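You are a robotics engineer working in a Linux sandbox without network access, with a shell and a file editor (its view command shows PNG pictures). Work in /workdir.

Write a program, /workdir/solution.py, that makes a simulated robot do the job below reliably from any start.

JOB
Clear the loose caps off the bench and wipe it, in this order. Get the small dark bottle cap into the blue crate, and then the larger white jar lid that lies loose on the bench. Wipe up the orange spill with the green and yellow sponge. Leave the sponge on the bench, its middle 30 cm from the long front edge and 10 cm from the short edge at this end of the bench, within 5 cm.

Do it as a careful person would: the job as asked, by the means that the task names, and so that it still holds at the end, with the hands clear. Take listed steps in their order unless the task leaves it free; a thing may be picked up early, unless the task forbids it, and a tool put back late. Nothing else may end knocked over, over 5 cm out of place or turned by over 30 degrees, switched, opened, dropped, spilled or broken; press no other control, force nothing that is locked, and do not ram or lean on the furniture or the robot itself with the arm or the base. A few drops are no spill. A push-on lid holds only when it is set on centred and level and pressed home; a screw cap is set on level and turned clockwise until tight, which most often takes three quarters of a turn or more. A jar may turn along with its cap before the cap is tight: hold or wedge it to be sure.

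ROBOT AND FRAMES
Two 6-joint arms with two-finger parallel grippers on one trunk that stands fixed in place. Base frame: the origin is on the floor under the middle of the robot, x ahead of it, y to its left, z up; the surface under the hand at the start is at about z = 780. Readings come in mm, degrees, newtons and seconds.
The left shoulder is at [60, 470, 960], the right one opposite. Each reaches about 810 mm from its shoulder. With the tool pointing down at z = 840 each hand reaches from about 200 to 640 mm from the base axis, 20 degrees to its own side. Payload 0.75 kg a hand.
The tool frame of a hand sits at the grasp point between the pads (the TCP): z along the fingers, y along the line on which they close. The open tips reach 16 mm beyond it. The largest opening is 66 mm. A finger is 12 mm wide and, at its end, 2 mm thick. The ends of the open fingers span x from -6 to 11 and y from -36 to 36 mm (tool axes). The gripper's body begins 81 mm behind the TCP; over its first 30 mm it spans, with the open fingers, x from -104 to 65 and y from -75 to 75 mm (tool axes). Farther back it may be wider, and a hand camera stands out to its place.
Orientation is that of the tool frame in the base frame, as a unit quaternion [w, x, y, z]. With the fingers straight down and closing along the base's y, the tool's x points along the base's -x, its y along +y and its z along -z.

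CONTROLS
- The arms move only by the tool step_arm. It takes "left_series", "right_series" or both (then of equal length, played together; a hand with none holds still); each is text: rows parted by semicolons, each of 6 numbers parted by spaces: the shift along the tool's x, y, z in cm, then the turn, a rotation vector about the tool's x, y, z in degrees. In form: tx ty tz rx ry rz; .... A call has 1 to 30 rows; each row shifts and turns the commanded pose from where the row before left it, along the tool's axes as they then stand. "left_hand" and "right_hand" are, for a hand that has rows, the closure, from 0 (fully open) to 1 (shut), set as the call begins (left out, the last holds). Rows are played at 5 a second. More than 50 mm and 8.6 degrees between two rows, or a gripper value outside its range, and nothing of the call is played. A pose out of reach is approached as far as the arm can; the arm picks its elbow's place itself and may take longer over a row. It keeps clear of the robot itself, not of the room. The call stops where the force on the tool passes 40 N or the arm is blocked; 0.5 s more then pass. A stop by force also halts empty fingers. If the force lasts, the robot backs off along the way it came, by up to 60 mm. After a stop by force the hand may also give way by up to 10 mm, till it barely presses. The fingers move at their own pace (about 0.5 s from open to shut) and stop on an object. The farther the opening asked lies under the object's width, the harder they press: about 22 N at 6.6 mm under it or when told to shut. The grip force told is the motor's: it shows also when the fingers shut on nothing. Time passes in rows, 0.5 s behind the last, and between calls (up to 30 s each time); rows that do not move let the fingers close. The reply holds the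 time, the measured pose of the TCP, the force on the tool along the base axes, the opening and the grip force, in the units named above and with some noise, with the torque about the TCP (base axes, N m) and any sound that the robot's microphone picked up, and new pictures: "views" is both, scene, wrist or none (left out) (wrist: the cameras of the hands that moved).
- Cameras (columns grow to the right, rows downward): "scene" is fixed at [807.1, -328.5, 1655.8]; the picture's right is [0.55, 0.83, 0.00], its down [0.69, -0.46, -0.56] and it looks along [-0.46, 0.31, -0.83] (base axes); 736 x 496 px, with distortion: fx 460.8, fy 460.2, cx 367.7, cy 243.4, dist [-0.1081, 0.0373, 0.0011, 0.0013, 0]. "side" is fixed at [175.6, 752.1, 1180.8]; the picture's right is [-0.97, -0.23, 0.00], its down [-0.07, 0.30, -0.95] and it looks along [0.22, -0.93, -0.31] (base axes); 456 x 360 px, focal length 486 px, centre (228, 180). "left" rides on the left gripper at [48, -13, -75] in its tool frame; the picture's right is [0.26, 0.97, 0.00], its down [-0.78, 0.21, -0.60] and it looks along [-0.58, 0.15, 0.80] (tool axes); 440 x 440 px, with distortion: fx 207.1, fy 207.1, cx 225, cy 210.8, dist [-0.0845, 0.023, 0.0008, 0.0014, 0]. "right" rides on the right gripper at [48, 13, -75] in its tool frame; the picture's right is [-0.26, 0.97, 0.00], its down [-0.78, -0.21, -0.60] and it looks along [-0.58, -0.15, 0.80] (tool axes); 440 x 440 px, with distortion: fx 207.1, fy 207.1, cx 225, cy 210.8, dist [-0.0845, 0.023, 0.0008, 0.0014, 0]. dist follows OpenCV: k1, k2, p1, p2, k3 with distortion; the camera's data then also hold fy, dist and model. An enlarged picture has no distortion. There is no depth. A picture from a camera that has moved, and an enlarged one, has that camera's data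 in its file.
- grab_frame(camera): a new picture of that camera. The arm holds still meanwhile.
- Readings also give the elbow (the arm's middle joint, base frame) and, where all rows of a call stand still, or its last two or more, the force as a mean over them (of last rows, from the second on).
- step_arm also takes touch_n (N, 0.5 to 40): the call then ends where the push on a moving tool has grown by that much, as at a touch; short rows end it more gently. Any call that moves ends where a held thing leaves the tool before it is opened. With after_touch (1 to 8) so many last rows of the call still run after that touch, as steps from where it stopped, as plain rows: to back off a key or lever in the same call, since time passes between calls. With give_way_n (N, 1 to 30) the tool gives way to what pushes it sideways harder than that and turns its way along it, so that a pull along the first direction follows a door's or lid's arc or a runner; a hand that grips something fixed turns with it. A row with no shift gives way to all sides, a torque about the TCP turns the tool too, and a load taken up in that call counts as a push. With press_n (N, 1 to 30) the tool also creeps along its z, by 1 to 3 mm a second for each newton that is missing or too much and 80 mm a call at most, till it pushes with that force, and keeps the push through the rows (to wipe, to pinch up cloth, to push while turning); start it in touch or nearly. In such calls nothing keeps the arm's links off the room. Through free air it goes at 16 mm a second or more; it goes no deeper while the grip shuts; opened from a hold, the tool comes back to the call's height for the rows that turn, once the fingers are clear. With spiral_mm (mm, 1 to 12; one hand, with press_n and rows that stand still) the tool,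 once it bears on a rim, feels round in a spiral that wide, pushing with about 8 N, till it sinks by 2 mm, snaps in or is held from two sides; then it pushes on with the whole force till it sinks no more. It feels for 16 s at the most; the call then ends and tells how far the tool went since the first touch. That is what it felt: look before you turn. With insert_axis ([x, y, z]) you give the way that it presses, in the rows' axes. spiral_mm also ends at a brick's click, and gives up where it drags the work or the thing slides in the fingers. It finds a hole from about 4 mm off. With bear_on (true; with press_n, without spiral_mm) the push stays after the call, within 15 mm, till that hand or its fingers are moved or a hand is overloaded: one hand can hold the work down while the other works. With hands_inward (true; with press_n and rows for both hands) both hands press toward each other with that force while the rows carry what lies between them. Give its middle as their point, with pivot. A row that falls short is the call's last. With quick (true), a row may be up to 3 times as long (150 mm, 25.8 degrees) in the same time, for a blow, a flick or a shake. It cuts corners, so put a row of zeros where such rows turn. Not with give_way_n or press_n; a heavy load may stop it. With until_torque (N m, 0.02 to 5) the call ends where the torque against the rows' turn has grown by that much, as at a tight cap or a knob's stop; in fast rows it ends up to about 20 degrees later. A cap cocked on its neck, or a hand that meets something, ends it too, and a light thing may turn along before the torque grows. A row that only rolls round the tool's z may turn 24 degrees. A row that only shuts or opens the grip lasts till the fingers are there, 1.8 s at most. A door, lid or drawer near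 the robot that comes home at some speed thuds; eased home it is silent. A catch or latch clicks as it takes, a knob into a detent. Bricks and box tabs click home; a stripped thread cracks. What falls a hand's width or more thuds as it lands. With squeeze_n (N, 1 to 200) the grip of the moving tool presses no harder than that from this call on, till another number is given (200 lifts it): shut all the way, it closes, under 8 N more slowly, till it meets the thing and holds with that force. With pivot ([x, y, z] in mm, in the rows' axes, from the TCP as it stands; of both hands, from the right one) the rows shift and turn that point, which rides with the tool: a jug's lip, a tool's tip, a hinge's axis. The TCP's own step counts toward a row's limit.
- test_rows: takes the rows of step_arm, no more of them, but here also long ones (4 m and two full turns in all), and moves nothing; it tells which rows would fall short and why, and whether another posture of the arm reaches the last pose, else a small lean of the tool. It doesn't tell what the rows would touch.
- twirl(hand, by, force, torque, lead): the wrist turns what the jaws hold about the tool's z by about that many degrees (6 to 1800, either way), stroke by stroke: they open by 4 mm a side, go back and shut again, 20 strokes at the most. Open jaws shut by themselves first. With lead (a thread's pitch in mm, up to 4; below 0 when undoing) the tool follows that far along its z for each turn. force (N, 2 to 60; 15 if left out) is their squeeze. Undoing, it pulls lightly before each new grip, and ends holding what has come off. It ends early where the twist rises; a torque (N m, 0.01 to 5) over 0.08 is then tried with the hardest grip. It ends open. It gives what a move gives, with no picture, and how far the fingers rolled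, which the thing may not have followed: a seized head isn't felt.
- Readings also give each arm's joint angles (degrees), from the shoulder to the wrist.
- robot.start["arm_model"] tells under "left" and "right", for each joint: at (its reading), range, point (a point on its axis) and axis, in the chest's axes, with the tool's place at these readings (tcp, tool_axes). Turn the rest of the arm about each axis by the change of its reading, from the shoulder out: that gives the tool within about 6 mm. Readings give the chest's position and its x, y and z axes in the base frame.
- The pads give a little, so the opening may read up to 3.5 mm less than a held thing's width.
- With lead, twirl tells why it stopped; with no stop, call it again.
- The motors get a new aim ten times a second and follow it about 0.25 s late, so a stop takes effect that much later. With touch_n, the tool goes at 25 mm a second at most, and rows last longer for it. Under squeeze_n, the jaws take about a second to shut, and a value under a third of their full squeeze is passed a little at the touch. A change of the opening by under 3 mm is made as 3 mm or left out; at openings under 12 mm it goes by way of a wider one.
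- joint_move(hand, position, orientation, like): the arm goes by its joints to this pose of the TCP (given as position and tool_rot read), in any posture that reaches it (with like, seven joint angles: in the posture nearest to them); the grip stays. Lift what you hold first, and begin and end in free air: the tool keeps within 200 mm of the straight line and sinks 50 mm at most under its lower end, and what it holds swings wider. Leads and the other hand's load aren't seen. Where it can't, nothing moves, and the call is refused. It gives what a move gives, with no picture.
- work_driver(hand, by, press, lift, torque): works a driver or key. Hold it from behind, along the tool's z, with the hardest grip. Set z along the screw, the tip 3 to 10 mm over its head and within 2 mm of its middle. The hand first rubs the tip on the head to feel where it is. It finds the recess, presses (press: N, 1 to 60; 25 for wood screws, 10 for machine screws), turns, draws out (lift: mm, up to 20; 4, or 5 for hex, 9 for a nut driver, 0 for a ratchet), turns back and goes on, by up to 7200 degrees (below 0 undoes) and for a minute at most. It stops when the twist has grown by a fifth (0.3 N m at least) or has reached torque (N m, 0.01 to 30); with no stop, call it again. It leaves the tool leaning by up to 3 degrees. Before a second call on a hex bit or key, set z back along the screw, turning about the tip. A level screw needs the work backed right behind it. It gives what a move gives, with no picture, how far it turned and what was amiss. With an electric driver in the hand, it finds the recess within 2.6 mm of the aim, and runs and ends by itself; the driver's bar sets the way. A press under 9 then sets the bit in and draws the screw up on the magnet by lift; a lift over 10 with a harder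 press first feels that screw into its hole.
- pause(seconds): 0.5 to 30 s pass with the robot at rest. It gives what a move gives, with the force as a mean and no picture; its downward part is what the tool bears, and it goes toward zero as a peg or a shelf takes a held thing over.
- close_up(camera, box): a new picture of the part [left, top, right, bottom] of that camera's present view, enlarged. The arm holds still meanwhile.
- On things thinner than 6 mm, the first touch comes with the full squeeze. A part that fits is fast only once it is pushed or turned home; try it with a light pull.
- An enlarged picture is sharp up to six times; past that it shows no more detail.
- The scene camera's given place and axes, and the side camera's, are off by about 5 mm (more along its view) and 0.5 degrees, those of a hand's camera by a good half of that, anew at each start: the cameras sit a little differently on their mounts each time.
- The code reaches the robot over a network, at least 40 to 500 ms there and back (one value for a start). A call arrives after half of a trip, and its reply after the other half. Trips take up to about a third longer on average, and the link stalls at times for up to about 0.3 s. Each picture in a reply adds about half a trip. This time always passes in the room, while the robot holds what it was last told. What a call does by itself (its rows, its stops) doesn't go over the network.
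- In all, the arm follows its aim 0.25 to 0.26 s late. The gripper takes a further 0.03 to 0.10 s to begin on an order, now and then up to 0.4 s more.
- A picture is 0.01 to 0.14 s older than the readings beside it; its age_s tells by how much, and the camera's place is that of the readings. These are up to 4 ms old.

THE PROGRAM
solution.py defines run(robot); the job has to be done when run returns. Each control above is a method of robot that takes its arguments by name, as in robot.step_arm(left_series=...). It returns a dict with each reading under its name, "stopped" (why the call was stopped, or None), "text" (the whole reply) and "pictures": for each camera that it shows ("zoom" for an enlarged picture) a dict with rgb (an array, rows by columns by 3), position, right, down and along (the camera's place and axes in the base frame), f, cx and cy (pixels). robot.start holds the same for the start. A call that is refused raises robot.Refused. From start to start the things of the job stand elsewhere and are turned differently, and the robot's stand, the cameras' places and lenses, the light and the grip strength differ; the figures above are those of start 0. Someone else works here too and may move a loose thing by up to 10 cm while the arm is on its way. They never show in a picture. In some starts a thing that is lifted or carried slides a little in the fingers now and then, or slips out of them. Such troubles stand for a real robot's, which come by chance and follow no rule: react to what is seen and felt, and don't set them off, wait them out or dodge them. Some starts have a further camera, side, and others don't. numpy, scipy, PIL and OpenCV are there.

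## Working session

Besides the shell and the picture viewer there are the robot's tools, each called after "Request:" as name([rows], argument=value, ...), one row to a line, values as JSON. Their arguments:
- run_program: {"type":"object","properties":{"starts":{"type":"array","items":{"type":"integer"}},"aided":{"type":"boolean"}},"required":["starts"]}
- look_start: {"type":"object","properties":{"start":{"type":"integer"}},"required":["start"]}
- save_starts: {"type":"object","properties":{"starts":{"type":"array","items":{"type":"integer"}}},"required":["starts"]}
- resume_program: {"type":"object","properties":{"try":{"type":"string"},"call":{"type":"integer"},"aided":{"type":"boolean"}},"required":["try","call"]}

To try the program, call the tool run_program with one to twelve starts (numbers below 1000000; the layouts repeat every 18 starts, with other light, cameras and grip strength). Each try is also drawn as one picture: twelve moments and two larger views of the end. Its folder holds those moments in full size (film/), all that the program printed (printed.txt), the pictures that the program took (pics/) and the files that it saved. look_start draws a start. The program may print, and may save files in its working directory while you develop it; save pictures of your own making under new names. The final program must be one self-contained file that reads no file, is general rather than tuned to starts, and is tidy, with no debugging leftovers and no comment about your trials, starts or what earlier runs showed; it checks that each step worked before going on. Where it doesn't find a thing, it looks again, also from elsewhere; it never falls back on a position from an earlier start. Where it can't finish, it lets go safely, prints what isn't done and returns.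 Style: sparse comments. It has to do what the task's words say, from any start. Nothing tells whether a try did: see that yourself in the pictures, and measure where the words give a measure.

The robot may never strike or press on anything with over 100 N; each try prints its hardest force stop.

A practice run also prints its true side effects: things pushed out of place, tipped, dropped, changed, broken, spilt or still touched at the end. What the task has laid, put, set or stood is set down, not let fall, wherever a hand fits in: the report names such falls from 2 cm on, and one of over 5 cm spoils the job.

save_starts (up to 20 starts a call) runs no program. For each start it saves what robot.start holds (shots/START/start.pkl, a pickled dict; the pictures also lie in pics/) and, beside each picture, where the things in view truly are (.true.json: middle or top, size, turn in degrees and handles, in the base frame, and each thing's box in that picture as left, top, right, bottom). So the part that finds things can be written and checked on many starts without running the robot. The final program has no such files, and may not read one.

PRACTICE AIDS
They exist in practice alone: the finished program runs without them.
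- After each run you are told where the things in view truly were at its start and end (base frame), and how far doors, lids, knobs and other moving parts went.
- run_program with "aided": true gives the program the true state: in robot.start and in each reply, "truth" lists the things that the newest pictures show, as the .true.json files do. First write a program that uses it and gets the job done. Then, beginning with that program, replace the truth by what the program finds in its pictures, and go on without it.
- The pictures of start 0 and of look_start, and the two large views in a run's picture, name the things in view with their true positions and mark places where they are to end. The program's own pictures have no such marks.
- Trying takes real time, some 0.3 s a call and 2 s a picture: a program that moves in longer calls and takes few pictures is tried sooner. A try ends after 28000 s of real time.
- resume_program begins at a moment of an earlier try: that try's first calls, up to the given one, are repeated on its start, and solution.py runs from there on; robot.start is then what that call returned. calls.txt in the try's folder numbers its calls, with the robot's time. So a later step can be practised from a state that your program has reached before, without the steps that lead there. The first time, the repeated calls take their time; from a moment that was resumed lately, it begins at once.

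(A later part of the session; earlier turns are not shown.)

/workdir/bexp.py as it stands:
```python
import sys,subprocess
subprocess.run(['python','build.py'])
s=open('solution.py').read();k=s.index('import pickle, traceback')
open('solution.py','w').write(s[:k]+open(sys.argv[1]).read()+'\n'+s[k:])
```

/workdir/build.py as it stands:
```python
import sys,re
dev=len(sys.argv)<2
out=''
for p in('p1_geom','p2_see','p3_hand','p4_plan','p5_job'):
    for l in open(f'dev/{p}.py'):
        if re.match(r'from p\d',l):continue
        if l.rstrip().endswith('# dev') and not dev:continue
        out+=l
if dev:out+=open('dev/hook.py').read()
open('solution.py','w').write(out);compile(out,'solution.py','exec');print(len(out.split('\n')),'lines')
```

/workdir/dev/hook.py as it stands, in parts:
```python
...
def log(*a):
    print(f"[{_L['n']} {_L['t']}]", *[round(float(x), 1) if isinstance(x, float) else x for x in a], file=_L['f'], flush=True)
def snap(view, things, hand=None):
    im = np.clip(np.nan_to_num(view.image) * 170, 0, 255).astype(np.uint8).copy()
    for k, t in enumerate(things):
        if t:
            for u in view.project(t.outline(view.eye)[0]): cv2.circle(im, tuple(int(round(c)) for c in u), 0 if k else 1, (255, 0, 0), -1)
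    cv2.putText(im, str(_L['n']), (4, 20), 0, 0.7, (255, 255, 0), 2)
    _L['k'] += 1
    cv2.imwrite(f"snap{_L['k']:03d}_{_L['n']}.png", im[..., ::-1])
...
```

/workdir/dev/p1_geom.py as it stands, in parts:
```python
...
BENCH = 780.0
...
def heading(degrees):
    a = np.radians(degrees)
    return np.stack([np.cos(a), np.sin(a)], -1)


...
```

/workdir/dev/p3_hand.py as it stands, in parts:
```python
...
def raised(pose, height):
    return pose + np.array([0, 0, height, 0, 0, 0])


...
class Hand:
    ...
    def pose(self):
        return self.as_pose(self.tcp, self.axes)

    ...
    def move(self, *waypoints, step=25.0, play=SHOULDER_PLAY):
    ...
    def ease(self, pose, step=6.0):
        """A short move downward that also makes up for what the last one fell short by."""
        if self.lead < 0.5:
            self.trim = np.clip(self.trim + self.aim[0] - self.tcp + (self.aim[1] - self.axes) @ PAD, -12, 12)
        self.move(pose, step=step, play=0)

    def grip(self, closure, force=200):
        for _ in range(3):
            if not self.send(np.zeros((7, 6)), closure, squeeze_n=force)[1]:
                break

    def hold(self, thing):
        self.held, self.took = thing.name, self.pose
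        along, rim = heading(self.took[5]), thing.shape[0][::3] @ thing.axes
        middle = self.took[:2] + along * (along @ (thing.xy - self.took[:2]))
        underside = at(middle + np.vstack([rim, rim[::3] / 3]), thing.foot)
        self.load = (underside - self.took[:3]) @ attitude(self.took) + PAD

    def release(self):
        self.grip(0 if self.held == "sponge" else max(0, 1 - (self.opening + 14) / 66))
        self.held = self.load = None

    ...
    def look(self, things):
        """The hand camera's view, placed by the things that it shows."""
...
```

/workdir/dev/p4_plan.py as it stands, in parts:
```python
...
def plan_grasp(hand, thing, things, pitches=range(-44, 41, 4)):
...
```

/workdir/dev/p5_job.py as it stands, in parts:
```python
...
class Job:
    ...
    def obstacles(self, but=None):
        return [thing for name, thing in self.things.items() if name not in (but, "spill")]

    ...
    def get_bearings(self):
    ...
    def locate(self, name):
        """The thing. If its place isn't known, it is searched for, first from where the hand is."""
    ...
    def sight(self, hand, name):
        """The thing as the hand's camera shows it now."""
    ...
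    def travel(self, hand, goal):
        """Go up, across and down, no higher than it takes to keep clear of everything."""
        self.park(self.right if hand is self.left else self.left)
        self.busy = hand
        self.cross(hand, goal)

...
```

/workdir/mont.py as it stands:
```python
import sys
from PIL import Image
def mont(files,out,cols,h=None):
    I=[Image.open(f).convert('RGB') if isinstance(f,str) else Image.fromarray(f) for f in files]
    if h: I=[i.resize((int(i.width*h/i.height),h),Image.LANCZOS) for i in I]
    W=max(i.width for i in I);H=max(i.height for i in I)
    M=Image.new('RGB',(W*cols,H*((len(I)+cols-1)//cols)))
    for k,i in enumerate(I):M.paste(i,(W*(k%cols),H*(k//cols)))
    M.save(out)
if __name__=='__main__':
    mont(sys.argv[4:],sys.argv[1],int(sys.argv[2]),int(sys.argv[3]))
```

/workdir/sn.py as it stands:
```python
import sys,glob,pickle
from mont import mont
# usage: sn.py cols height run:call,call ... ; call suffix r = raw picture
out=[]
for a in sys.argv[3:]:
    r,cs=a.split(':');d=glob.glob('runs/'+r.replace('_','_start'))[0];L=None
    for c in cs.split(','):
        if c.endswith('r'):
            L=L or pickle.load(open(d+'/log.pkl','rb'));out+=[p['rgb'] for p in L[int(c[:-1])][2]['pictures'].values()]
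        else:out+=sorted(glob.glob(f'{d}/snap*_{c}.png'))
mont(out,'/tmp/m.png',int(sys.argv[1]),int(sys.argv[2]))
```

```bash
cd /workdir && cat dev/p5_job.py
```

```text
from p4_plan import *  # dev


SQUEEZE = {"cap": 14, "lid": 14, "sponge": 12}
# From the corner of the bench's top. A rail along the front edge stands out beyond the top.
FRONT_RAIL = 10.0
SPONGE_PLACE = np.array([300.0 - FRONT_RAIL, -100.0])
TRIES = 8


class Job:
    def __init__(self, robot):
        self.robot = robot
        self.left, self.right = Hand(robot, "left"), Hand(robot, "right")
        self.busy = self.right
        self.things = {}
        self.corner = None
        self.let_go_at = {}
        self.spilt = self.wet = np.zeros(GRID.shape[:2], bool)

    # Seeing

    def obstacles(self, but=None):
        return [thing for name, thing in self.things.items() if name not in (but, "spill")]

    def landmarks(self):
        return [thing for name, thing in self.things.items() if name in SKIRT and thing.foot == BENCH]

    def inset(self, xy):
        """How far a point lies inside the bench's edges."""
        if not self.corner:
            return np.full(xy.shape[:-1], 99.0)
        return np.min(self.corner.local(xy) * (1, -1), -1)

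    def scene(self):
        return View(self.robot.grab_frame(camera="scene")["pictures"]["scene"])

    def search_area(self, name):
        area = (self.inset(GRID) > (-60 if name == "sponge" else 0)) & (np.abs(GRID[..., 1]) < 420)
        area &= GRID[..., 0] < (800 if name in ("bottle", "glass") else 700)
        for other in self.obstacles(name):
            if other.name not in ("cap", "lid"):
                area &= footprint_distance(other, GRID) > RADIUS.get(name, 10) - 10
        return area

    def survey(self, views, names=("sponge", "bottle", "glass", "cap", "lid")):
        """Look for the named things on the bench, and note those that are new or have moved."""
        changed = False
        for name in names:
            known, area = self.things.get(name), self.search_area(name)
            if name in (self.left.held, self.right.held) or (known and known.foot != BENCH):
                continue
            if name in ("bottle", "glass"):
                finds = [find_upright(views, name, area, known)]
            else:
                finds = [find_small(view, name, area) for view in views]
            finds = [thing for thing in finds if thing]
            if finds and not (known and any(same_place(known, thing) for thing in finds)):
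                self.things[name] = max(finds, key=lambda thing: thing.score)
                changed = True
                log("survey", name, [(t.xy, round(t.yaw), round(t.score, 2)) for t in finds], "was", known and known.xy)  # dev
        return changed

    def survey_crate(self, scene):
        known = self.things.get("crate")
        crate = track_crate(scene, known)
        if crate is not known:
            self.things["crate"] = crate
            log("survey crate", crate.xy, crate.yaw, round(crate.score, 2), "was", known and known.xy)  # dev
        return crate is not known

    def check_nothing_moved(self, hand):
        scene = self.scene()
        crate_moved = self.survey_crate(scene)
        view = hand.look(self.landmarks())
        snap(view, [None] + self.landmarks())  # dev
        if self.survey([scene, view]) or crate_moved:
            raise Trouble("something has been moved")

    def find_spill(self, views):
        area = self.search_area("spill")
        patches = [blob for view in views for blob in blobs(wet_cells(view, area), 300)[:1]]
        if patches:
            self.spilt = self.wet = max(patches, key=np.sum)
            self.things["spill"] = spill_outline(self.wet)

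    def check_dry(self, hand_view):
        area = ndimage.binary_dilation(self.spilt, iterations=35) & self.search_area("spill")
        pixels = View(self.robot.start["pictures"]["scene"]).project(at(GRID[area], BENCH))
        box = [int(v) for v in np.r_[pixels.min(0) - 12, pixels.max(0) + 12]]
        close_up = View(self.robot.close_up(camera="scene", box=box)["pictures"]["zoom"])
        self.wet = np.zeros_like(self.wet)
        for view in (close_up, hand_view):
            for patch in blobs(wet_cells(view, area), 16):
                self.wet |= patch
            log("wet", self.wet.sum() * 4, "of", self.spilt.sum() * 4)  # dev
            snap(view, [])  # dev
        if self.wet.any():
            raise Trouble("some of the spill is left")

    def get_bearings(self):
        views = [self.scene()]
        self.survey_crate(views[0])
        self.survey(views, ("sponge", "cap", "lid"))
        self.find_spill(views)
        views += [hand.look(self.landmarks()) for hand in (self.left, self.right)]
        lookouts = self.lookouts()
        while views[-1]:
            if "crate" not in self.things:
                self.survey_crate(views[-1])
            if "spill" not in self.things:
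                self.find_spill(views)
            small = [self.things[name].xy for name in ("cap", "lid", "spill", "sponge") if name in self.things]
            self.corner = find_corner(views, np.mean(small, 0)) if small else None
            self.survey(views)
            if self.corner and len(self.things) == len(HEIGHT):
                break
            views.append(next(lookouts, None))
        log("corner", self.corner and (self.corner.xy, self.corner.yaw))  # dev
        if not (self.corner and "crate" in self.things and "spill" in self.things):
            raise Trouble("the crate, the spill or the bench's corner can't be seen")

    def lookouts(self):
        """Views of the bench from one place after another."""
        for hand, x, y in [(self.right, 440, -60), (self.left, 480, 100), (None, 0, 0), (self.right, 520, -220),
                           (self.left, 560, 20), (self.right, 400, -240), (self.right, 460, -400)]:
            if hand:
                self.travel(hand, stances(hand, [(x, y, BENCH + 270)], [-30 * hand.sign], [20])[0])
                yield hand.look(self.landmarks())
            else:
                self.park(self.busy)
                yield self.scene()

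    def locate(self, name):
        """The thing. If its place isn't known, it is searched for, first from where the hand is."""
        if name in self.things:
            return self.things[name]
        crate, spot = self.things["crate"], self.let_go_at.get(name)
        beside = np.inf if spot is None or name == "sponge" else footprint_distance(crate, spot)
        nearby = [self.busy.look(self.landmarks()), self.scene()]
        snap(nearby[0], [])  # dev
        for views in itertools.chain([nearby], ([view] for view in self.lookouts())):
            for view in views if beside < 60 else ():
                if stowed := find_stowed(view, name, footprint_distance(crate, GRID) < -RADIUS[name]):
                    log("stowed", name, stowed.xy, round(stowed.score, 2))  # dev
                    self.things.setdefault(name, stowed)
            self.survey(views, [name])
            if name in self.things:
                return self.things[name]
        if beside > -CRATE_WALL:
            raise Trouble(f"the {name} can't be found")
        print(f"The {name} left the fingers over the crate and is nowhere on the bench, but can't be seen inside.")
        self.things[name] = Thing(name, spot, foot=CRATE_FLOOR)
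        return self.things[name]

    def sight(self, hand, name):
        """The thing as the hand's camera shows it now."""
        view = hand.look(self.landmarks())
        known = self.things[name]
        seen = refine(view, known)
        log("sight", name, seen and (seen.xy - known.xy, round(seen.yaw - known.yaw, 1), round(seen.score, 2)), "err", hand.error, len(hand.mounts))  # dev
        snap(view, [seen] + self.landmarks())  # dev
        recognised = seen.score > 0.72 or find_small(view, name, norm(GRID - known.xy) < (70 if name == "sponge" else 8))
        if not (recognised and same_place(known, seen)):
            del self.things[name]
            raise Trouble(f"the {name} is not where it was")
        return seen

    # Moving

    def travel(self, hand, goal):
        """Go up, across and down, no higher than it takes to keep clear of everything."""
        self.park(self.right if hand is self.left else self.left)
        self.busy = hand
        self.cross(hand, goal)

    def cross(self, hand, goal):
        start, best = hand.aimed, (-np.inf, None)
        for height in (0, 50, 110, 160, 200, 270):
            top = max(start[2], goal[2], BENCH + height)
            way = [raised(start, top - start[2]), raised(goal, top - goal[2]), goal]
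            poses = hand.trace(way, 12)
            room = clearance(body_points(poses, hand.opening, hand.load), self.obstacles())
            margin = room.min() - min(22, room[0] - 3, room[-1] - 3) - 500 * np.mean(~hand.reaches(poses, -2))
            if margin > best[0]:
                best = margin, way
            if margin >= 0:
                break
        log("travel", hand.side, goal, "via", best[1][0][2], "margin", best[0])  # dev
        hand.move(*best[1], step=18 if hand.held else 28)

    def park(self, hand):
        rest = np.array([250, hand.sign * 390, BENCH + 280, 0, 0, 0.0])
        if norm(hand.pose[:3] - rest[:3]) > 40:
            self.cross(hand, rest)

    def pick(self, hand, name, grasp):
        self.travel(hand, raised(grasp, 170))
        if hand.opening < 64:
            hand.grip(0)
        self.check_nothing_moved(hand)
        hand.move(raised(way_in(hand, name, grasp)[0], 50), step=18, play=0)
        for gap in (16, 7, 4, 3):
            seen = self.sight(hand, name)
            turn = (seen.yaw - grasp[5] + 90) % 180 - 90 if name == "sponge" else 0
            way = way_in(hand, name, np.r_[seen.xy, grasp[2:5], grasp[5] + turn])
            log("   miss", (hand.pose - way[0])[:3])  # dev
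            if gap < 7 and norm(hand.pose[:2] - way[0, :2]) < 2.5:
                break
            hand.ease(raised(way[0], gap))
        for grasp in way[1:]:
            hand.ease(grasp, step=3)
        if hand.pose[2] > grasp[2] + 2:
            hand.ease(grasp)
        if hand.pose[2] > grasp[2] + 5:
            raise Trouble(f"the fingers don't get down beside the {name}")
        hand.grip(1, SQUEEZE[name])
        log("   gripped", hand.opening, hand.pose - grasp, hand.force)  # dev
        del self.things[name]
        hand.hold(seen)
        self.check_hold(hand)
        hand.move(raised(grasp, 25), step=6)
        self.check_hold(hand)

    @staticmethod
    def check_hold(hand):
        if not hand.holds():
            raise Trouble(f"the {hand.held} is not in the fingers")

    def put(self, hand, pose):
        """Lower what the hand holds to that pose, let go of it and draw back."""
        hand.move(raised(pose, 18), step=14, play=0)
        hand.ease(raised(pose, 7))
        hand.ease(raised(pose, -1.5), step=3)
        if hand.pose[2] > pose[2] + 4:
            hand.ease(raised(pose, -1.5))
        self.check_hold(hand)
        log("   put", hand.pose - pose, hand.force)  # dev
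        if hand.pose[2] > pose[2] + 12:
            raise Trouble(f"something is in the way of the {hand.held}")
        self.let_go_at[hand.held] = hand.pose[:2]
        hand.release()
        hand.move(raised(pose, 30), step=5)
        hand.move(raised(pose, 90), step=14)

    def back_off(self):
        """After trouble: get the hand up into free air, and note whether it still holds anything."""
        hand = self.busy
        hand.send(np.zeros((4, 6)))
        if hand.held and not hand.holds():
            self.let_go_at[hand.held] = hand.pose[:2]
            hand.held = hand.load = None
        height = BENCH + (40 if hand.held else 120) - hand.pose[2]
        if height > 10:
            hand.move(raised(hand.aimed, height), step=8)
        if not hand.held and hand.opening < 64:
            hand.grip(0)

    def attempt(self, step, *arguments, tries=TRIES):
        for _ in range(tries):
            try:
                step(*arguments)
                return True
            except (Trouble, self.robot.Refused) as trouble:
                print(f"Trouble: {trouble}")
                log("TROUBLE", trouble)  # dev
                with contextlib.suppress(Trouble, self.robot.Refused):
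                    self.back_off()
        return False

    # The steps

    def stowed(self, name):
        return name in self.things and self.things[name].foot == CRATE_FLOOR

    def stow(self, name):
        """Get the cap or the lid into the crate, by way of the left hand if it lies badly for the right."""
        if not self.busy.held:
            self.locate(name)
            if self.stowed(name):
                return
            self.fetch(name)
        if self.left.held:
            self.pass_over()
            self.fetch(name, passed=True)
        pose = plan_stowing(self.right, self.things["crate"], self.obstacles())
        log("   in crate at", self.things["crate"].local(pose))  # dev
        self.travel(self.right, raised(pose, 135))
        self.check_nothing_moved(self.right)
        self.put(self.right, pose)
        self.locate(name)
        if not self.stowed(name):
            raise Trouble(f"the {name} is not in the crate")

    def fetch(self, name, passed=False):
        thing, others = self.locate(name), self.obstacles(name)
        options = [(self.right, range(-32, 9, 4), ENOUGH_ROOM), (self.left, range(-44, 41, 4), LEAST_ROOM),
                   (self.right, range(-44, 41, 4), LEAST_ROOM)]
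        for hand, pitches, least in options[::2] if passed else options:
            grasp, room = plan_grasp(hand, thing, others, pitches)
            log("grasp", name, hand.side, grasp, room)  # dev
            if room >= least:
                return self.pick(hand, name, grasp)
        raise Trouble(f"no hand can get at the {name}")

    def pass_over(self):
        """Have the left hand set its load down where the right hand has room to take it."""
        hand, name, others = self.left, self.left.held, self.obstacles()
        free = (ndimage.distance_transform_edt(~self.wet) * CELL > RADIUS[name] + 16) & (self.inset(GRID) > RADIUS[name] + 25)
        free &= (norm(GRID - self.right.shoulder[:2]) < LONGEST_REACH + 50) & (norm(GRID - hand.shoulder[:2]) < LONGEST_REACH + 110)
        for other in others:
            free &= footprint_distance(other, GRID) > RADIUS[name] + 15
        spots = GRID[::7, ::7][free[::7, ::7]]
        if not len(spots):
            raise Trouble(f"there is no place to pass the {name} over")
        room = np.array([plan_grasp(self.right, Thing(name, spot), others, range(-20, 9, 4))[1] for spot in spots])
        cost = 0.02 * norm(spots - hand.pose[:2]) - np.clip(room, -99, 24) - 0.05 * np.minimum(self.inset(spots), 90)
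        pitches = np.clip(pitch_of(hand.took) + np.array([-8, 0, 8]), -44, 40)
        pose = plan_setting(hand, spots, BENCH, range(0, 360, 15), pitches, others, cost)
        self.travel(hand, raised(pose, 25))
        self.put(hand, pose)

    def sponge_goal(self):
        return self.corner.xy + SPONGE_PLACE @ self.corner.axes

    def sponge_in_place(self):
        return "sponge" in self.things and bool(self.corner) and norm(self.things["sponge"].xy - self.sponge_goal()) < 28

    def wipe(self):
        """Wipe until the bench is dry, and leave the sponge in its place."""
        hand = self.left
        if not hand.held:
            sponge = self.locate("sponge")
            if self.wet.any() or not self.sponge_in_place():
                grasp, room = plan_grasp(hand, sponge, self.obstacles("sponge"))
                log("grasp sponge", grasp, room)  # dev
                if room < LEAST_ROOM:
                    raise Trouble("the hand can't get at the sponge")
                self.pick(hand, "sponge", grasp)
        if hand.held:
            if self.wet.any():
                self.scrub(hand)
            shifts = np.vstack([[0, 0], circle(8, 8)[0], circle(16, 8)[0]])
            pose = plan_setting(hand, self.sponge_goal() + shifts, BENCH, range(0, 360, 10),
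                                pitch_of(hand.took) + np.arange(-24, 25, 3), self.obstacles(), 0.3 * norm(shifts))
            self.travel(hand, raised(pose, 25))
            self.check_dry(hand.look(self.landmarks()))
            self.put(hand, pose)
            self.locate("sponge")
        self.travel(hand, stances(hand, [at(GRID[self.spilt].mean(0) + (70, 0), BENCH + 200)], [0], [20])[0])
        self.check_dry(hand.look(self.landmarks()))
        log("sponge off", self.things["sponge"].xy - self.sponge_goal())  # dev
        if not self.sponge_in_place():
            raise Trouble("the sponge is not in its place")

    def scrub(self, hand):
        strokes = plan_strokes(hand, GRID[self.wet], self.obstacles())
        self.travel(hand, raised(strokes[0], 25))
        self.things.pop("spill", None)
        hand.ease(raised(strokes[0], 10))
        strokes = raised(strokes, -7)
        hand.ease(strokes[0])
        for way in (strokes[1:], strokes[-2::-1]):
            hand.move(*way, step=10, play=SHOULDER_PLAY / 2)
            self.check_hold(hand)
        hand.move(raised(strokes[0], 32), step=6)

    def set_back(self, hand):
        self.travel(hand, raised(hand.took, 25))
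        self.put(hand, hand.took)

    def finish(self):
        if self.busy.held:
            self.attempt(lambda: self.busy.held and self.set_back(self.busy), tries=3)
        self.attempt(self.park, self.busy, tries=3)
        done = {"put the cap into the crate": self.stowed("cap"),
                "put the lid into the crate": self.stowed("lid"),
                "wipe up the spill": self.spilt.any() and not self.wet.any(),
                "leave the sponge in its place": self.sponge_in_place()}
        left_over = [words for words in done if not done[words]]
        print("Not done: " + "; ".join(left_over) if left_over else "Done.")


def run(robot):
    job = Job(robot)
    if job.attempt(job.get_bearings, tries=2) and job.attempt(job.stow, "cap") and job.attempt(job.stow, "lid"):
        job.attempt(job.wipe)
    job.finish()
```

```bash
cd /workdir && cat dev/exp2.py && ls runs && cat runs/008*/out.txt | cut -c1-200 | head -70 && cat dev/t_mock.py
```

```text
def run(robot):
    job = Job(robot); job.get_bearings(); hand = job.left
    def tr(tag):
        r = robot.calls[-1][2]
        for t in r['truth']:
            if t['name'] == 'sponge': log('  T', tag, np.array(t['centre']), t['top_z'], 'hand', hand.pose[:3], 'off', (hand.pose - hand.aimed)[:3], hand.opening); return t
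    for k, (dz, dl, offc, high, yaw) in enumerate([(0, 0, 0, 0, -35), (0, 3, 14, 4, -35), (-3, -3, 14, 4, 55), (3, 0, 0, 4, 55), (0, -4, 0, 4, -90)]):
        sponge = job.locate('sponge')
        grasp, room = plan_grasp(hand, sponge, job.obstacles('sponge'))
        job.travel(hand, raised(way_in(hand, 'sponge', grasp)[0], 40))
        for gap in (10,):
            seen = job.sight(hand, 'sponge')
            turn = (seen.yaw - grasp[5] + 90) % 180 - 90
            way = way_in(hand, 'sponge', np.r_[seen.xy - offc * heading(grasp[5]), grasp[2:5], grasp[5] + turn])
            hand.ease(raised(way[0], gap))
        push = unit(way[2, :2] - way[1, :2])
        way[:, :2] += push * dl; way[:-1, 2] += dz; way[-1, 2] += high
        log('CYCLE', k, dz, dl, offc, high, yaw)
        tops = []
        for i, g in enumerate(way[1:]):
            hand.ease(g, step=3); tops += [t['top_z'] for t in robot.calls[-1][2]['truth'] if t['name'] == 'sponge']
        log('  T tops', tops)
        if tops[-1] > 830: return
        hand.grip(1, 12); del job.things['sponge']; hand.hold(seen); tr('grip')
        hand.move(raised(g, 25), step=6); tr('lift')
        if k < 2: snap(hand.look([]), [])
        p = np.array([470, 190, hand.took[2], 0, 0, yaw]); job.travel(hand, raised(p, 25))
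        hand.move(raised(p, 18), step=14, play=0); hand.ease(raised(p, 7)); hand.ease(raised(p, 0), step=3)
        job.let_go_at['sponge'] = hand.pose[:2]; hand.release(); tr('released')
        out = p.copy(); out[:2] -= (62 - offc) * heading(yaw); out[2] = BENCH + 7
        hand.move(out, step=6, play=0); tr('out')
        if k < 2: snap(hand.look([]), [])
        hand.move(raised(out, 60), step=8); tr('up')
002_start0
003_start1
003_start11
003_start15
003_start8
004_start8
005_start0
006_start19
006_start20
006_start25
006_start31
007_start20
008_start20
[1 0]       true lid38.0 [400. -20. 788.] 0
[1 0]       true sample crate225.0 [ 481. -193.  830.] 0
[1 0]       true lid56.0 [540. -20. 787.] 0
[1 0]       true sponge [435. 200. 796.] 
[1 0] survey crate [ 467.7 -196.9] 354.3 0.9 was None
[1 0] survey sponge [(array([423.4, 196.3]), 90, 0.86)] was None
[1 0] survey cap [(array([387. , -23.3]), 27, 0.92)] was None
[1 0] survey lid [(array([527.9, -23.7]), 7, 1.0)] was None
[3 2.6] survey bottle [(array([ 702., -104.]), 0, 1.48)] was None
[3 2.6] survey glass [(array([674.,  68.]), 0, 1.19)] was None
[3 2.6] corner (array([297.2, 264.8]), -0.5)
[3 2.6] travel right [ 250. -390. 1060.    0.    0.    0.] via 1060.0 margin 77.0
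[4 11.2]       moved right 15 [ 247.3 -391.1 1068.5    1.9   -2.1   -0.2] off [-2.7 -1.1  8.5  1.9 -2.1] lead 2.6 F [9.5 5.4 6.2] 66.0
[4 11.2] travel left [411.8 196.4 864.9  -0.1 -16.  -90.3] via 1086.4 margin 19.4
[5 17.8]       true drinking glass78.0 [689.  71. 838.] 0
[6 19.4]       true drink bottle64.0 [713. -99. 892.] 0
[6 19.4]       moved left 35 [413.4 194.5 871.2  -0.4 -16.4 -90. ] off [ 1.6 -1.9  6.3 -0.3 -0.4] lead 0.0 F [ 3.1 -2.3  7.3] 66.0
[7 20.1] sight sponge (array([-0.,  0.]), 0.1, 0.98) err [-11.   -8.3  -0.1   0.9  -1.9  -0.6   2.9] 2
[8 22.3]       moved left 7 [411.  195.  835.3  -0.7 -16.3 -90.5] off [-0.7 -1.4  0.4 -0.6 -0.3] lead 0.0 F [ 2.  -3.7  6. ] 66.0
[8 22.3] CYCLE 0 0 0 0 0 -35
[9 24.5]       moved left 8 [412.  197.  815.5  -0.6 -16.3 -90.3] off [ 0.2  0.6 -0.4 -0.6 -0.3] lead 0.0 F [ 1.6 -2.8  6.7] 66.0
[10 26.1]       moved left 5 [420.1 198.9 812.8  -0.3 -16.1 -90.3] off [-3.7  2.5 -3.1 -0.2 -0.1] lead 0.0 F [-12.1   9.7   1.5] 66.0
[11 27.3]       true sponge [440. 199. 797.] 
[11 27.3]       moved left 3 [427.9 196.1 814.5  -0.3 -10.2 -90.3] off [-0.1 -0.3 -0.2 -0.3 -0.2] lead 0.0 F [-13.9   9.4   1.8] 66.0
[12 28.9]       true sponge [445. 200. 796.] 
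[12 28.9]       moved left 5 [434.8 195.5 808.8  -0.3  -0.1 -90.4] off [ 0.4 -0.9 -1.2 -0.3 -0.1] lead 0.0 F [-16.2  10.1   0.8] 66.0
[13 30.8]       true sponge [448. 200. 796.] 
[13 30.8]       moved left 7 [437.  195.5 796.6  -0.5  -0.1 -90.4] off [ 1.6 -0.8  2.6 -0.5 -0.1] lead 0.0 F [-5.9  3.5  5.5] 66.0
[13 30.8]   T tops [812.0, 812.0, 814.0, 812.0, 812.0]
[14 36.0]   T grip [449. 200. 796.] 813.0 hand [437.7 195.3 796.1] off [ 2.3 -1.   2.1] 35.5
[15 37.8]       true sponge [448. 201. 819.] 
[15 37.8]       moved left 6 [436.3 196.2 821.8  -0.6  -0.3 -90.3] off [ 1.  -0.1  2.8 -0.6 -0.3] lead 2.6 F [-2.6  1.6 -9.4] 32.5
[15 37.8]   T lift [448. 201. 819.] 837.0 hand [436.3 196.2 821.8] off [ 1.  -0.1  2.8] 32.5
[16 38.6] travel left [470.  190.  821.1   0.    0.  -35. ] via 821.1 margin 61.8
[17 41.9]       true sponge [483. 197. 817.] 
[17 41.9]       moved left 13 [469.7 191.2 820.6  -0.4   0.1 -35.2] off [-0.3  1.2 -0.5 -0.4  0.1] lead 0.0 F [-15.3   8.7   1.5] 30.8
[18 42.7]       true sponge [483. 197. 812.] 
[18 42.7]       moved left 1 [470.2 191.1 815.6  -0.3   0.2 -35.2] off [ 0.2  1.1  1.5 -0.3  0.2] lead 0.0 F [-9.9  5.   3.6] 30.8
[19 43.9]       true sponge [484. 196. 800.] 
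[19 43.9]       moved left 3 [471.4 190.5 803.4  -0.4   0.2 -35. ] off [ 1.4  0.5  0.3 -0.4  0.2] lead 0.0 F [-10.4   6.3   3.7] 30.8
[20 45.0]       true sponge [486. 195. 797.] 
[20 45.0]       moved left 3 [472.2 189.6 798.6  -0.4  -0.  -34.8] off [ 2.2 -0.4  2.5 -0.4 -0. ] lead 0.0 F [-7.2  6.2  5.6] 31.0
[21 47.2]   T released [485. 195. 796.] 812.0 hand [471.8 189.9 795.3] off [ 1.8 -0.1 -0.8] 66.0
[22 50.6]       true sponge [484. 195. 796.] 
[22 50.6]       moved left 14 [426.1 219.2 786.2  -1.   -0.4 -34.3] off [ 6.9 -6.4 -0.8 -1.  -0.4] lead 0.0 F [ 20.6 -13.    2. ] 66.0
[22 50.6]   T out [484. 195. 796.] 812.0 hand [426.1 219.2 786.2] off [ 6.9 -6.4 -0.8] 66.0
[24 54.1]       moved left 10 [418.6 224.7 848.2  -0.7  -0.3 -35.1] off [-0.6 -0.9  1.2 -0.7 -0.3] lead 2.6 F [-1.9  1.4 -9.2] 66.0
[24 54.1]   T up [484. 195. 796.] 812.0 hand [418.6 224.7 848.2] off [-0.6 -0.9  1.2] 66.0
[26 54.9] survey sponge [(array([472.9, 191.6]), 147, 0.84)] was None
[26 54.9] travel left [479.2 201.4 864.9 -13.5   8.7 -32.8] via 864.9 margin 19.2
[27 57.9]       moved left 10 [477.  201.4 862.4 -13.5   8.6 -33. ] off [-2.2  0.  -2.5 -0.  -0.1] lead 0.0 F [-20.3   7.9  -1.6] 66.0
[28 58.7] sight sponge (array([0., 0.]), 0.0, 0.95) err [-13.2  -4.3  -6.2   2.1  -2.2  -0.6   1.5] 5
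[29 60.6]       moved left 6 [470.1 207.6 835.5 -13.5   8.6 -32.7] off [ 2.6 -1.4  0.6 -0.  -0. ] lead 0.0 F [ 8.1 -3.8  3.6] 66.0
[29 60.6] CYCLE 1 0 3 14 4 -35
[30 63.0]       moved left 9 [468.3 207.4 819.1 -13.7   8.2 -32.5] off [ 2.4  0.9  3.1 -0.3 -0.5] lead 0.0 F [ 3.9 -1.3  5.2] 66.0
[31 64.6]       true sponge [484. 192. 796.] 
[31 64.6]       moved left 5 [459.3 197.8 812.8 -13.6   8.6 -32.8] off [-0.   1.5 -3.1 -0.2 -0.1] lead 0.0 F [ 4.5 -1.2  4.2] 66.0
[32 65.8]       true sponge [482. 186. 796.] 
[32 65.8]       moved left 3 [453.8 191.7 807.1  -8.6   6.4 -32.6] off [-3.2 -1.1 -7.6 -0.2  1. ] lead 0.0 F [14.3 -5.5  0.4] 66.0
[33 67.4]       true sponge [480. 183. 800.] 
[33 67.4]       moved left 5 [448.9 190.  802.1   0.5   1.9 -32.5] off [-4.7  2.6 -7.9  0.5  1.9] lead 0.0 F [ 8.5 -5.1 -4.4] 66.0
[34 69.2]       true sponge [488. 178. 803.] 
[34 69.2]       moved left 6 [456.4 184.7 809.2  -0.2   0.5 -32.6] off [ 3.4 -1.9 11.2 -0.2  0.5] lead 0.0 F [-6.1  4.4  1.4] 66.0
[34 69.2]   T tops [812.0, 812.0, 812.0, 821.0, 826.0]
[35 75.6]    TEXT ['stopped in row 4 (left hand): the held thing left the tool; the commanded pose is now the measured one']
[35 75.6]       true sponge [473. 150. 807.] 
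[36 77.6]   T grip [472. 150. 807.] 834.0 hand [457.6 184.  811.1] off [-0.  -0.1 -0. ] 0.0
[37 78.8]       true sponge [470. 150. 830.] 
[37 78.8]       moved left 3 [456.6 184.7 833.8  -0.9  -1.2 -32.7] off [ 3.5 -1.8 10.8 -0.9 -1.2] lead 2.6 F [ 19.  -12.1  -2.9] 0.0
[37 78.8]   T lift [470. 150. 830.] 859.0 hand [456.6 184.7 833.8] off [ 3.5 -1.8 10.8] 0.0
"""Planning only: perfect arm, vision stubbed."""
import sys;sys.path[:0]=['dev','.']
import builtins
from t_plan import *
LOG=[]
builtins.log=lambda *a:LOG.append(a);builtins.snap=lambda *a:None
np.set_printoptions(precision=0,suppress=True,linewidth=220,legacy='1.25')
from p5_job import *
Hand.look=lambda self,things:None
class Bot:
    class Refused(Exception):pass
    def __init__(s,st):s.start=st;s.r=dict(st);s.r.update(stopped=None,text='');s.t=0;s.width=0
    def step_arm(s,**k):
        for h in('left','right'):
            if h+'_series' in k:
                p=np.array(s.r[h+'_position']);A=Rotation.from_quat(np.roll(s.r[h+'_tool_rot'],-1)).as_matrix()
                for x in k[h+'_series'].split(';'):
                    row=np.array(x.split(),float);assert norm(row[:3])<=5 and norm(row[3:])<=8.6
                    p=p+A@row[:3]*10;A=A@rot(row[3:]);s.t+=.2
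                s.t+=1
                s.r[h+'_position']=p;s.r[h+'_tool_rot']=np.roll(Rotation.from_matrix(A).as_quat(),1)
                if h+'_hand' in k:s.r[h+'_opening']=max(s.width,66*(1-k[h+'_hand']))
        return s.r
class J(Job):
    def check_nothing_moved(s,h):pass
    def sight(s,h,n):s.robot.width={'cap':36.6,'lid':55,'sponge':31}[n];return s.things[n]
    def check_dry(s,v):s.wet=np.zeros_like(s.wet)
    def locate(s,n):
        if n not in s.things:
            xy=s.let_go_at[n];s.things[n]=Thing(n,xy,s.busy.pose[5],foot=CRATE_FLOOR if footprint_distance(s.things['crate'],xy)<0 else BENCH)
        return s.things[n]
def go(s,seed=None,verbose=True):
    r,W,T=world(s);b=Bot(r.start);j=J(b);j.things=W;LOG.clear()
    j.find_spill([View(r.start['pictures']['scene'])]);j.corner=Thing('corner',T['bench'][0][:2]+[16,0],0,shape=());note=''
    if seed is not None:
        g=np.random.default_rng(seed*100+s);n=['cap','lid','sponge'][seed%3]
        while 1:
            xy=W[n].xy+heading(g.uniform(0,360))*g.uniform(50,100);rad=RADIUS.get(n,45)
            if j.inset(xy)>rad and all(footprint_distance(o,xy)>rad+3 for o in j.obstacles(n)):break
        W[n].xy=xy;W[n].yaw+=g.uniform(-30,30);note=f'{n}->{xy}'
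        for h in(j.left,j.right):h.error=g.normal(size=7)*[6,6,2,2,2,.5,3]
    t=time.time()
    ok=j.attempt(j.stow,'cap',tries=1) and j.attempt(j.stow,'lid',tries=1) and j.attempt(j.wipe,tries=1)
    line=f'{s} {note} ok={ok} sim{b.t:.0f} cpu{time.time()-t:.0f} '
    for a in LOG:
        if a[0]=='grasp' and a[3] is not None and a[4]>2:line+=f'| {a[1]} {a[2][0]} p{pitch_of(a[3]):.0f} r{a[4]:.0f} '
        if a[0]=='grasp sponge' and a[1] is not None:line+=f'| sp p{pitch_of(a[1]):.0f}/{norm(a[1][3:5]):.0f} r{a[2]:.0f} '
        if a[0]=='setting' and a[1] is not None:line+=f'set{a[1][:2]} p{a[3][0]:.0f} r{a[2]:.0f} '
        if a[0]=='   in crate at':line+=f'@{a[1]} '
        if a[0]=='strokes':line+=f'wipe{a[1]:.0f} '
        if a[0]=='travel' and a[-1]<0:line+=f'TRAVEL{a[-1]:.0f} '
    print(line,flush=True)
if __name__=='__main__':
    for seed in [int(a) for a in sys.argv[1:]] or [None]:
        for s in range(18):go(s,seed)
```

View /workdir/start0/pics/000_scene.png

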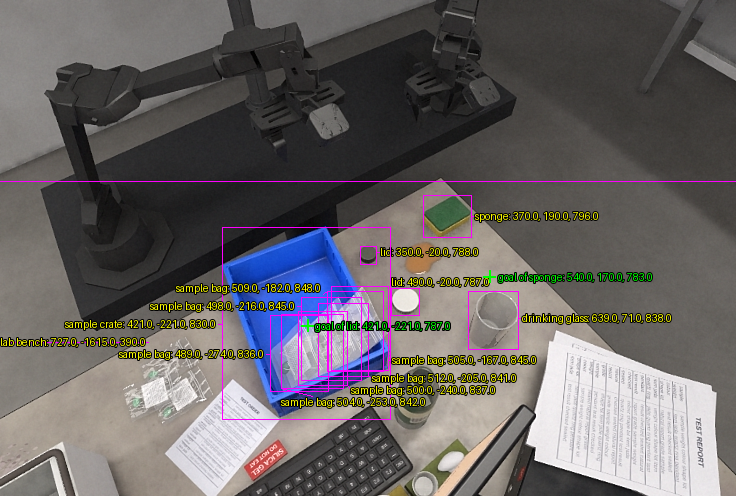

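```bash
cd /workdir && python - <<'E'
import json,glob
for t in json.load(open(glob.glob('shots/0/pics/*scene*.true.json')[0])):
    if 'sponge' in str(t):print(t)
E
cat > dev/exp3.py <<'E'

def run(robot):
    job = Job(robot); job.get_bearings(); hand = job.left
    def tr(tag):
        r = robot.calls[-1][2]
        for t in r['truth']:
            if t['name'] == 'sponge': log('  T', tag, np.array(t['centre']), t['top_z'], 'hand', hand.pose[:3], 'off', (hand.pose - hand.aimed)[:3], hand.opening, hand.force); return t
    for k, (op, dl, yaw) in enumerate([(54, 0, -35), (54, 3, 55), (54, -3, -90), (48, 4, 0), (58, 2, 30)]):
        sponge = job.locate('sponge')
        grasp, room = plan_grasp(hand, sponge, job.obstacles('sponge'))
        job.travel(hand, raised(grasp, 62))
        seen = job.sight(hand, 'sponge')
        turn = (seen.yaw - grasp[5] + 90) % 180 - 90
        g = np.r_[seen.xy + dl * heading(grasp[5] + 90), grasp[2:5], grasp[5] + turn]
        hand.grip(1 - op / 66, 12)
        hand.ease(raised(g, 30))
        log('CYCLE', k, op, dl, yaw)
        for h in (22, 16, 10, 4, 0):
            hand.ease(raised(g, h), step=3); t = tr(h)
            if t['top_z'] > 826: return
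        if k < 2: snap(hand.look([]), [])
        hand.grip(1, 12); del job.things['sponge']; hand.hold(seen); tr('grip')
        hand.move(raised(g, 25), step=6); tr('lift')
        if hand.opening < 10: return
        p = np.array([470, 190, hand.took[2], 0, 0, yaw]); job.travel(hand, raised(p, 25))
        hand.move(raised(p, 18), step=14, play=0); hand.ease(raised(p, 7)); hand.ease(raised(p, 0), step=3)
        job.let_go_at['sponge'] = hand.pose[:2]; hand.release(); tr('released')
        out = p.copy(); out[:2] -= 68 * heading(yaw); out[2] = BENCH + 10
        hand.move(out, step=6, play=0); tr('out')
        if k < 2: snap(hand.look([]), [])
        hand.move(raised(out, 60), step=8); tr('up')
E
python bexp.py dev/exp3.py
```

```text
1290 lines
```

Request:
run_program(starts=[20], aided=true)

```text
start 20: the program ran to its end; ended at 39 s after 17 calls; force stops 0; side effects: sponge is still touched; sponge was laid on the spill, not wiped over it; picture: runs/009_start20/film.png
truly, at the start (base frame, mm): lid middle [400.0, -20.0, 788.0], turned -90.0 degrees; sample crate middle [481.0, -193.0, 830.0], turned -96.0 degrees; lid middle [540.0, -20.0, 787.0], turned -90.0 degrees; sponge middle [435.0, 200.0, 796.0]; lab bench middle [777.0, -1615.0, 390.0], turned -90.0 degrees; sample bag middle [562.0, -134.0, 845.0], turned -6.0 degrees; sample bag middle [567.0, -149.0, 848.0], turned -6.0 degrees; sample bag middle [557.0, -184.0, 845.0], turned -6.0 degrees; sample bag middle [571.0, -172.0, 841.0], turned -6.0 degrees; sample bag middle [561.0, -208.0, 837.0], turned -6.0 degrees; sample bag middle [551.0, -242.0, 836.0], turned -6.0 degrees; sample bag middle [566.0, -220.0, 842.0], turned -6.0 degrees
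truly, at the end (base frame, mm): lid middle [400.0, -20.0, 788.0], turned -90.0 degrees; sample crate middle [481.0, -193.0, 830.0], turned -96.0 degrees; lid middle [540.0, -20.0, 787.0], turned -90.0 degrees; sponge middle [441.0, 203.0, 796.0]; lab bench middle [777.0, -1615.0, 390.0], turned -90.0 degrees; drinking glass middle [689.0, 71.0, 838.0], turned -90.0 degrees; sample bag middle [388.0, -492.0, 783.0], turned 2.0 degrees; sample bag middle [562.0, -134.0, 845.0], turned -6.0 degrees; sample bag middle [432.0, -538.0, 790.0], turned -6.0 degrees; sample bag middle [461.0, -495.0, 783.0], turned 2.0 degrees; sample bag middle [567.0, -149.0, 848.0], turned -6.0 degrees; sample bag middle [571.0, -172.0, 841.0], turned -6.0 degrees; sample bag middle [551.0, -242.0, 836.0], turned -6.0 degrees; sample bag middle [557.0, -184.0, 845.0], turned -6.0 degrees; drink bottle middle [713.0, -99.0, 892.0], turned 69.0 degrees; sample bag middle [566.0, -220.0, 842.0], turned -6.0 degrees
```

```bash
cd /workdir && grep -E "  T |CYCLE|TEXT|sight" runs/009*/out.txt | cut -c1-200; python sn.py 2 440 009_20:14,15; ls runs/009*; python - <<'E'
import json,glob
j=json.load(open(glob.glob('shots/0/pics/*scene*.true.json')[0]))
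s=json.dumps(j);i=s.find('sponge');print(s[i-20:i+400])
E
```

```text
[7 19.2] sight sponge (array([-0. ,  0.1]), 0.0, 0.95) err [-10.5  -5.4  -2.1   1.9  -1.8  -0.3   2.7] 2
[9 23.9] CYCLE 0 54 0 -35
[10 25.2]   T 22 [435. 200. 796.] 812.0 hand [423.7 195.4 816.6] off [ 0.3 -1.   0.6] 54.0 [ 4.2 -3.3  6.9]
[11 26.4]   T 16 [435. 200. 796.] 812.0 hand [424.3 195.5 812.8] off [ 0.9 -0.9  2.8] 54.1 [ 2.9 -3.1  7.8]
[12 27.6]   T 10 [435. 200. 795.] 812.0 hand [424.7 195.7 805.8] off [ 1.3 -0.7  1.8] 54.3 [ 3.3 -3.2 10.8]
[13 28.8]   T 4 [435. 200. 795.] 813.0 hand [425.1 195.3 800.9] off [ 1.7 -1.1  2.9] 54.4 [ 2.7 -2.8 14.1]
[14 29.8]   T 0 [435. 200. 795.] 813.0 hand [424.4 195.6 797.7] off [ 1.  -0.8  3.7] 54.6 [ 6.9 -5.9 15.9]
[16 37.5]   T grip [436. 200. 794.] 815.0 hand [425.2 195.2 798.7] off [ 1.8 -1.2  4.7] 13.0 [-0.7  1.  16. ]
[17 39.3]   T lift [441. 203. 796.] 812.0 hand [420.5 198.5 815.2] off [-2.9  2.1 -3.8] 0.0 [ 6.9 -6.8 -6.5]
calls.txt
film
film.png
log.pkl
out.txt
pics
printed.txt
snap001_7.png
snap002_15.png
solution.py
9, 315]}, {"name": "sponge", "centre": [370.0, 190.0, 796.0], "corners": [[400.0, 145.0, 783.0], [400.0, 235.0, 783.0], [340.0, 235.0, 783.0], [340.0, 145.0, 809.0]], "top_z": 812.0, "box": [423, 195, 471, 237]}, {"name": "lab bench", "centre": [727.0, -1615.0, 390.0], "size": [3770.0, 966.0, 780.0], "yaw": -90.0, "tilt": 0, "foot_top_z": [0.0, 780.0], "box": [-9, 181, 747, 498]}, {"name": "sample bag", "centre": [50
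```

```bash
cd /workdir && ls runs/008*/ runs/007*/ | tr '\n' ' '; python sn.py 3 440 009_20:7,15 008_20:16,23,28
```

```text
runs/007_start20/: calls.txt film film.png log.pkl out.txt pics printed.txt snap001_7.png snap002_9.png snap003_12.png snap004_14.png snap005_16.png snap006_18.png snap007_20.png snap008_44.png snap009_46.png snap010_48.png snap011_68.png snap012_70.png snap013_72.png snap014_92.png snap015_100.png solution.py  runs/008_start20/: calls.txt film film.png log.pkl out.txt pics printed.txt snap001_7.png snap002_16.png snap003_23.png snap004_26.png snap005_28.png snap006_38.png snap007_45.png snap008_48.png snap009_50.png snap010_68.png snap011_70.png snap012_87.png snap013_89.png solution.py 
```

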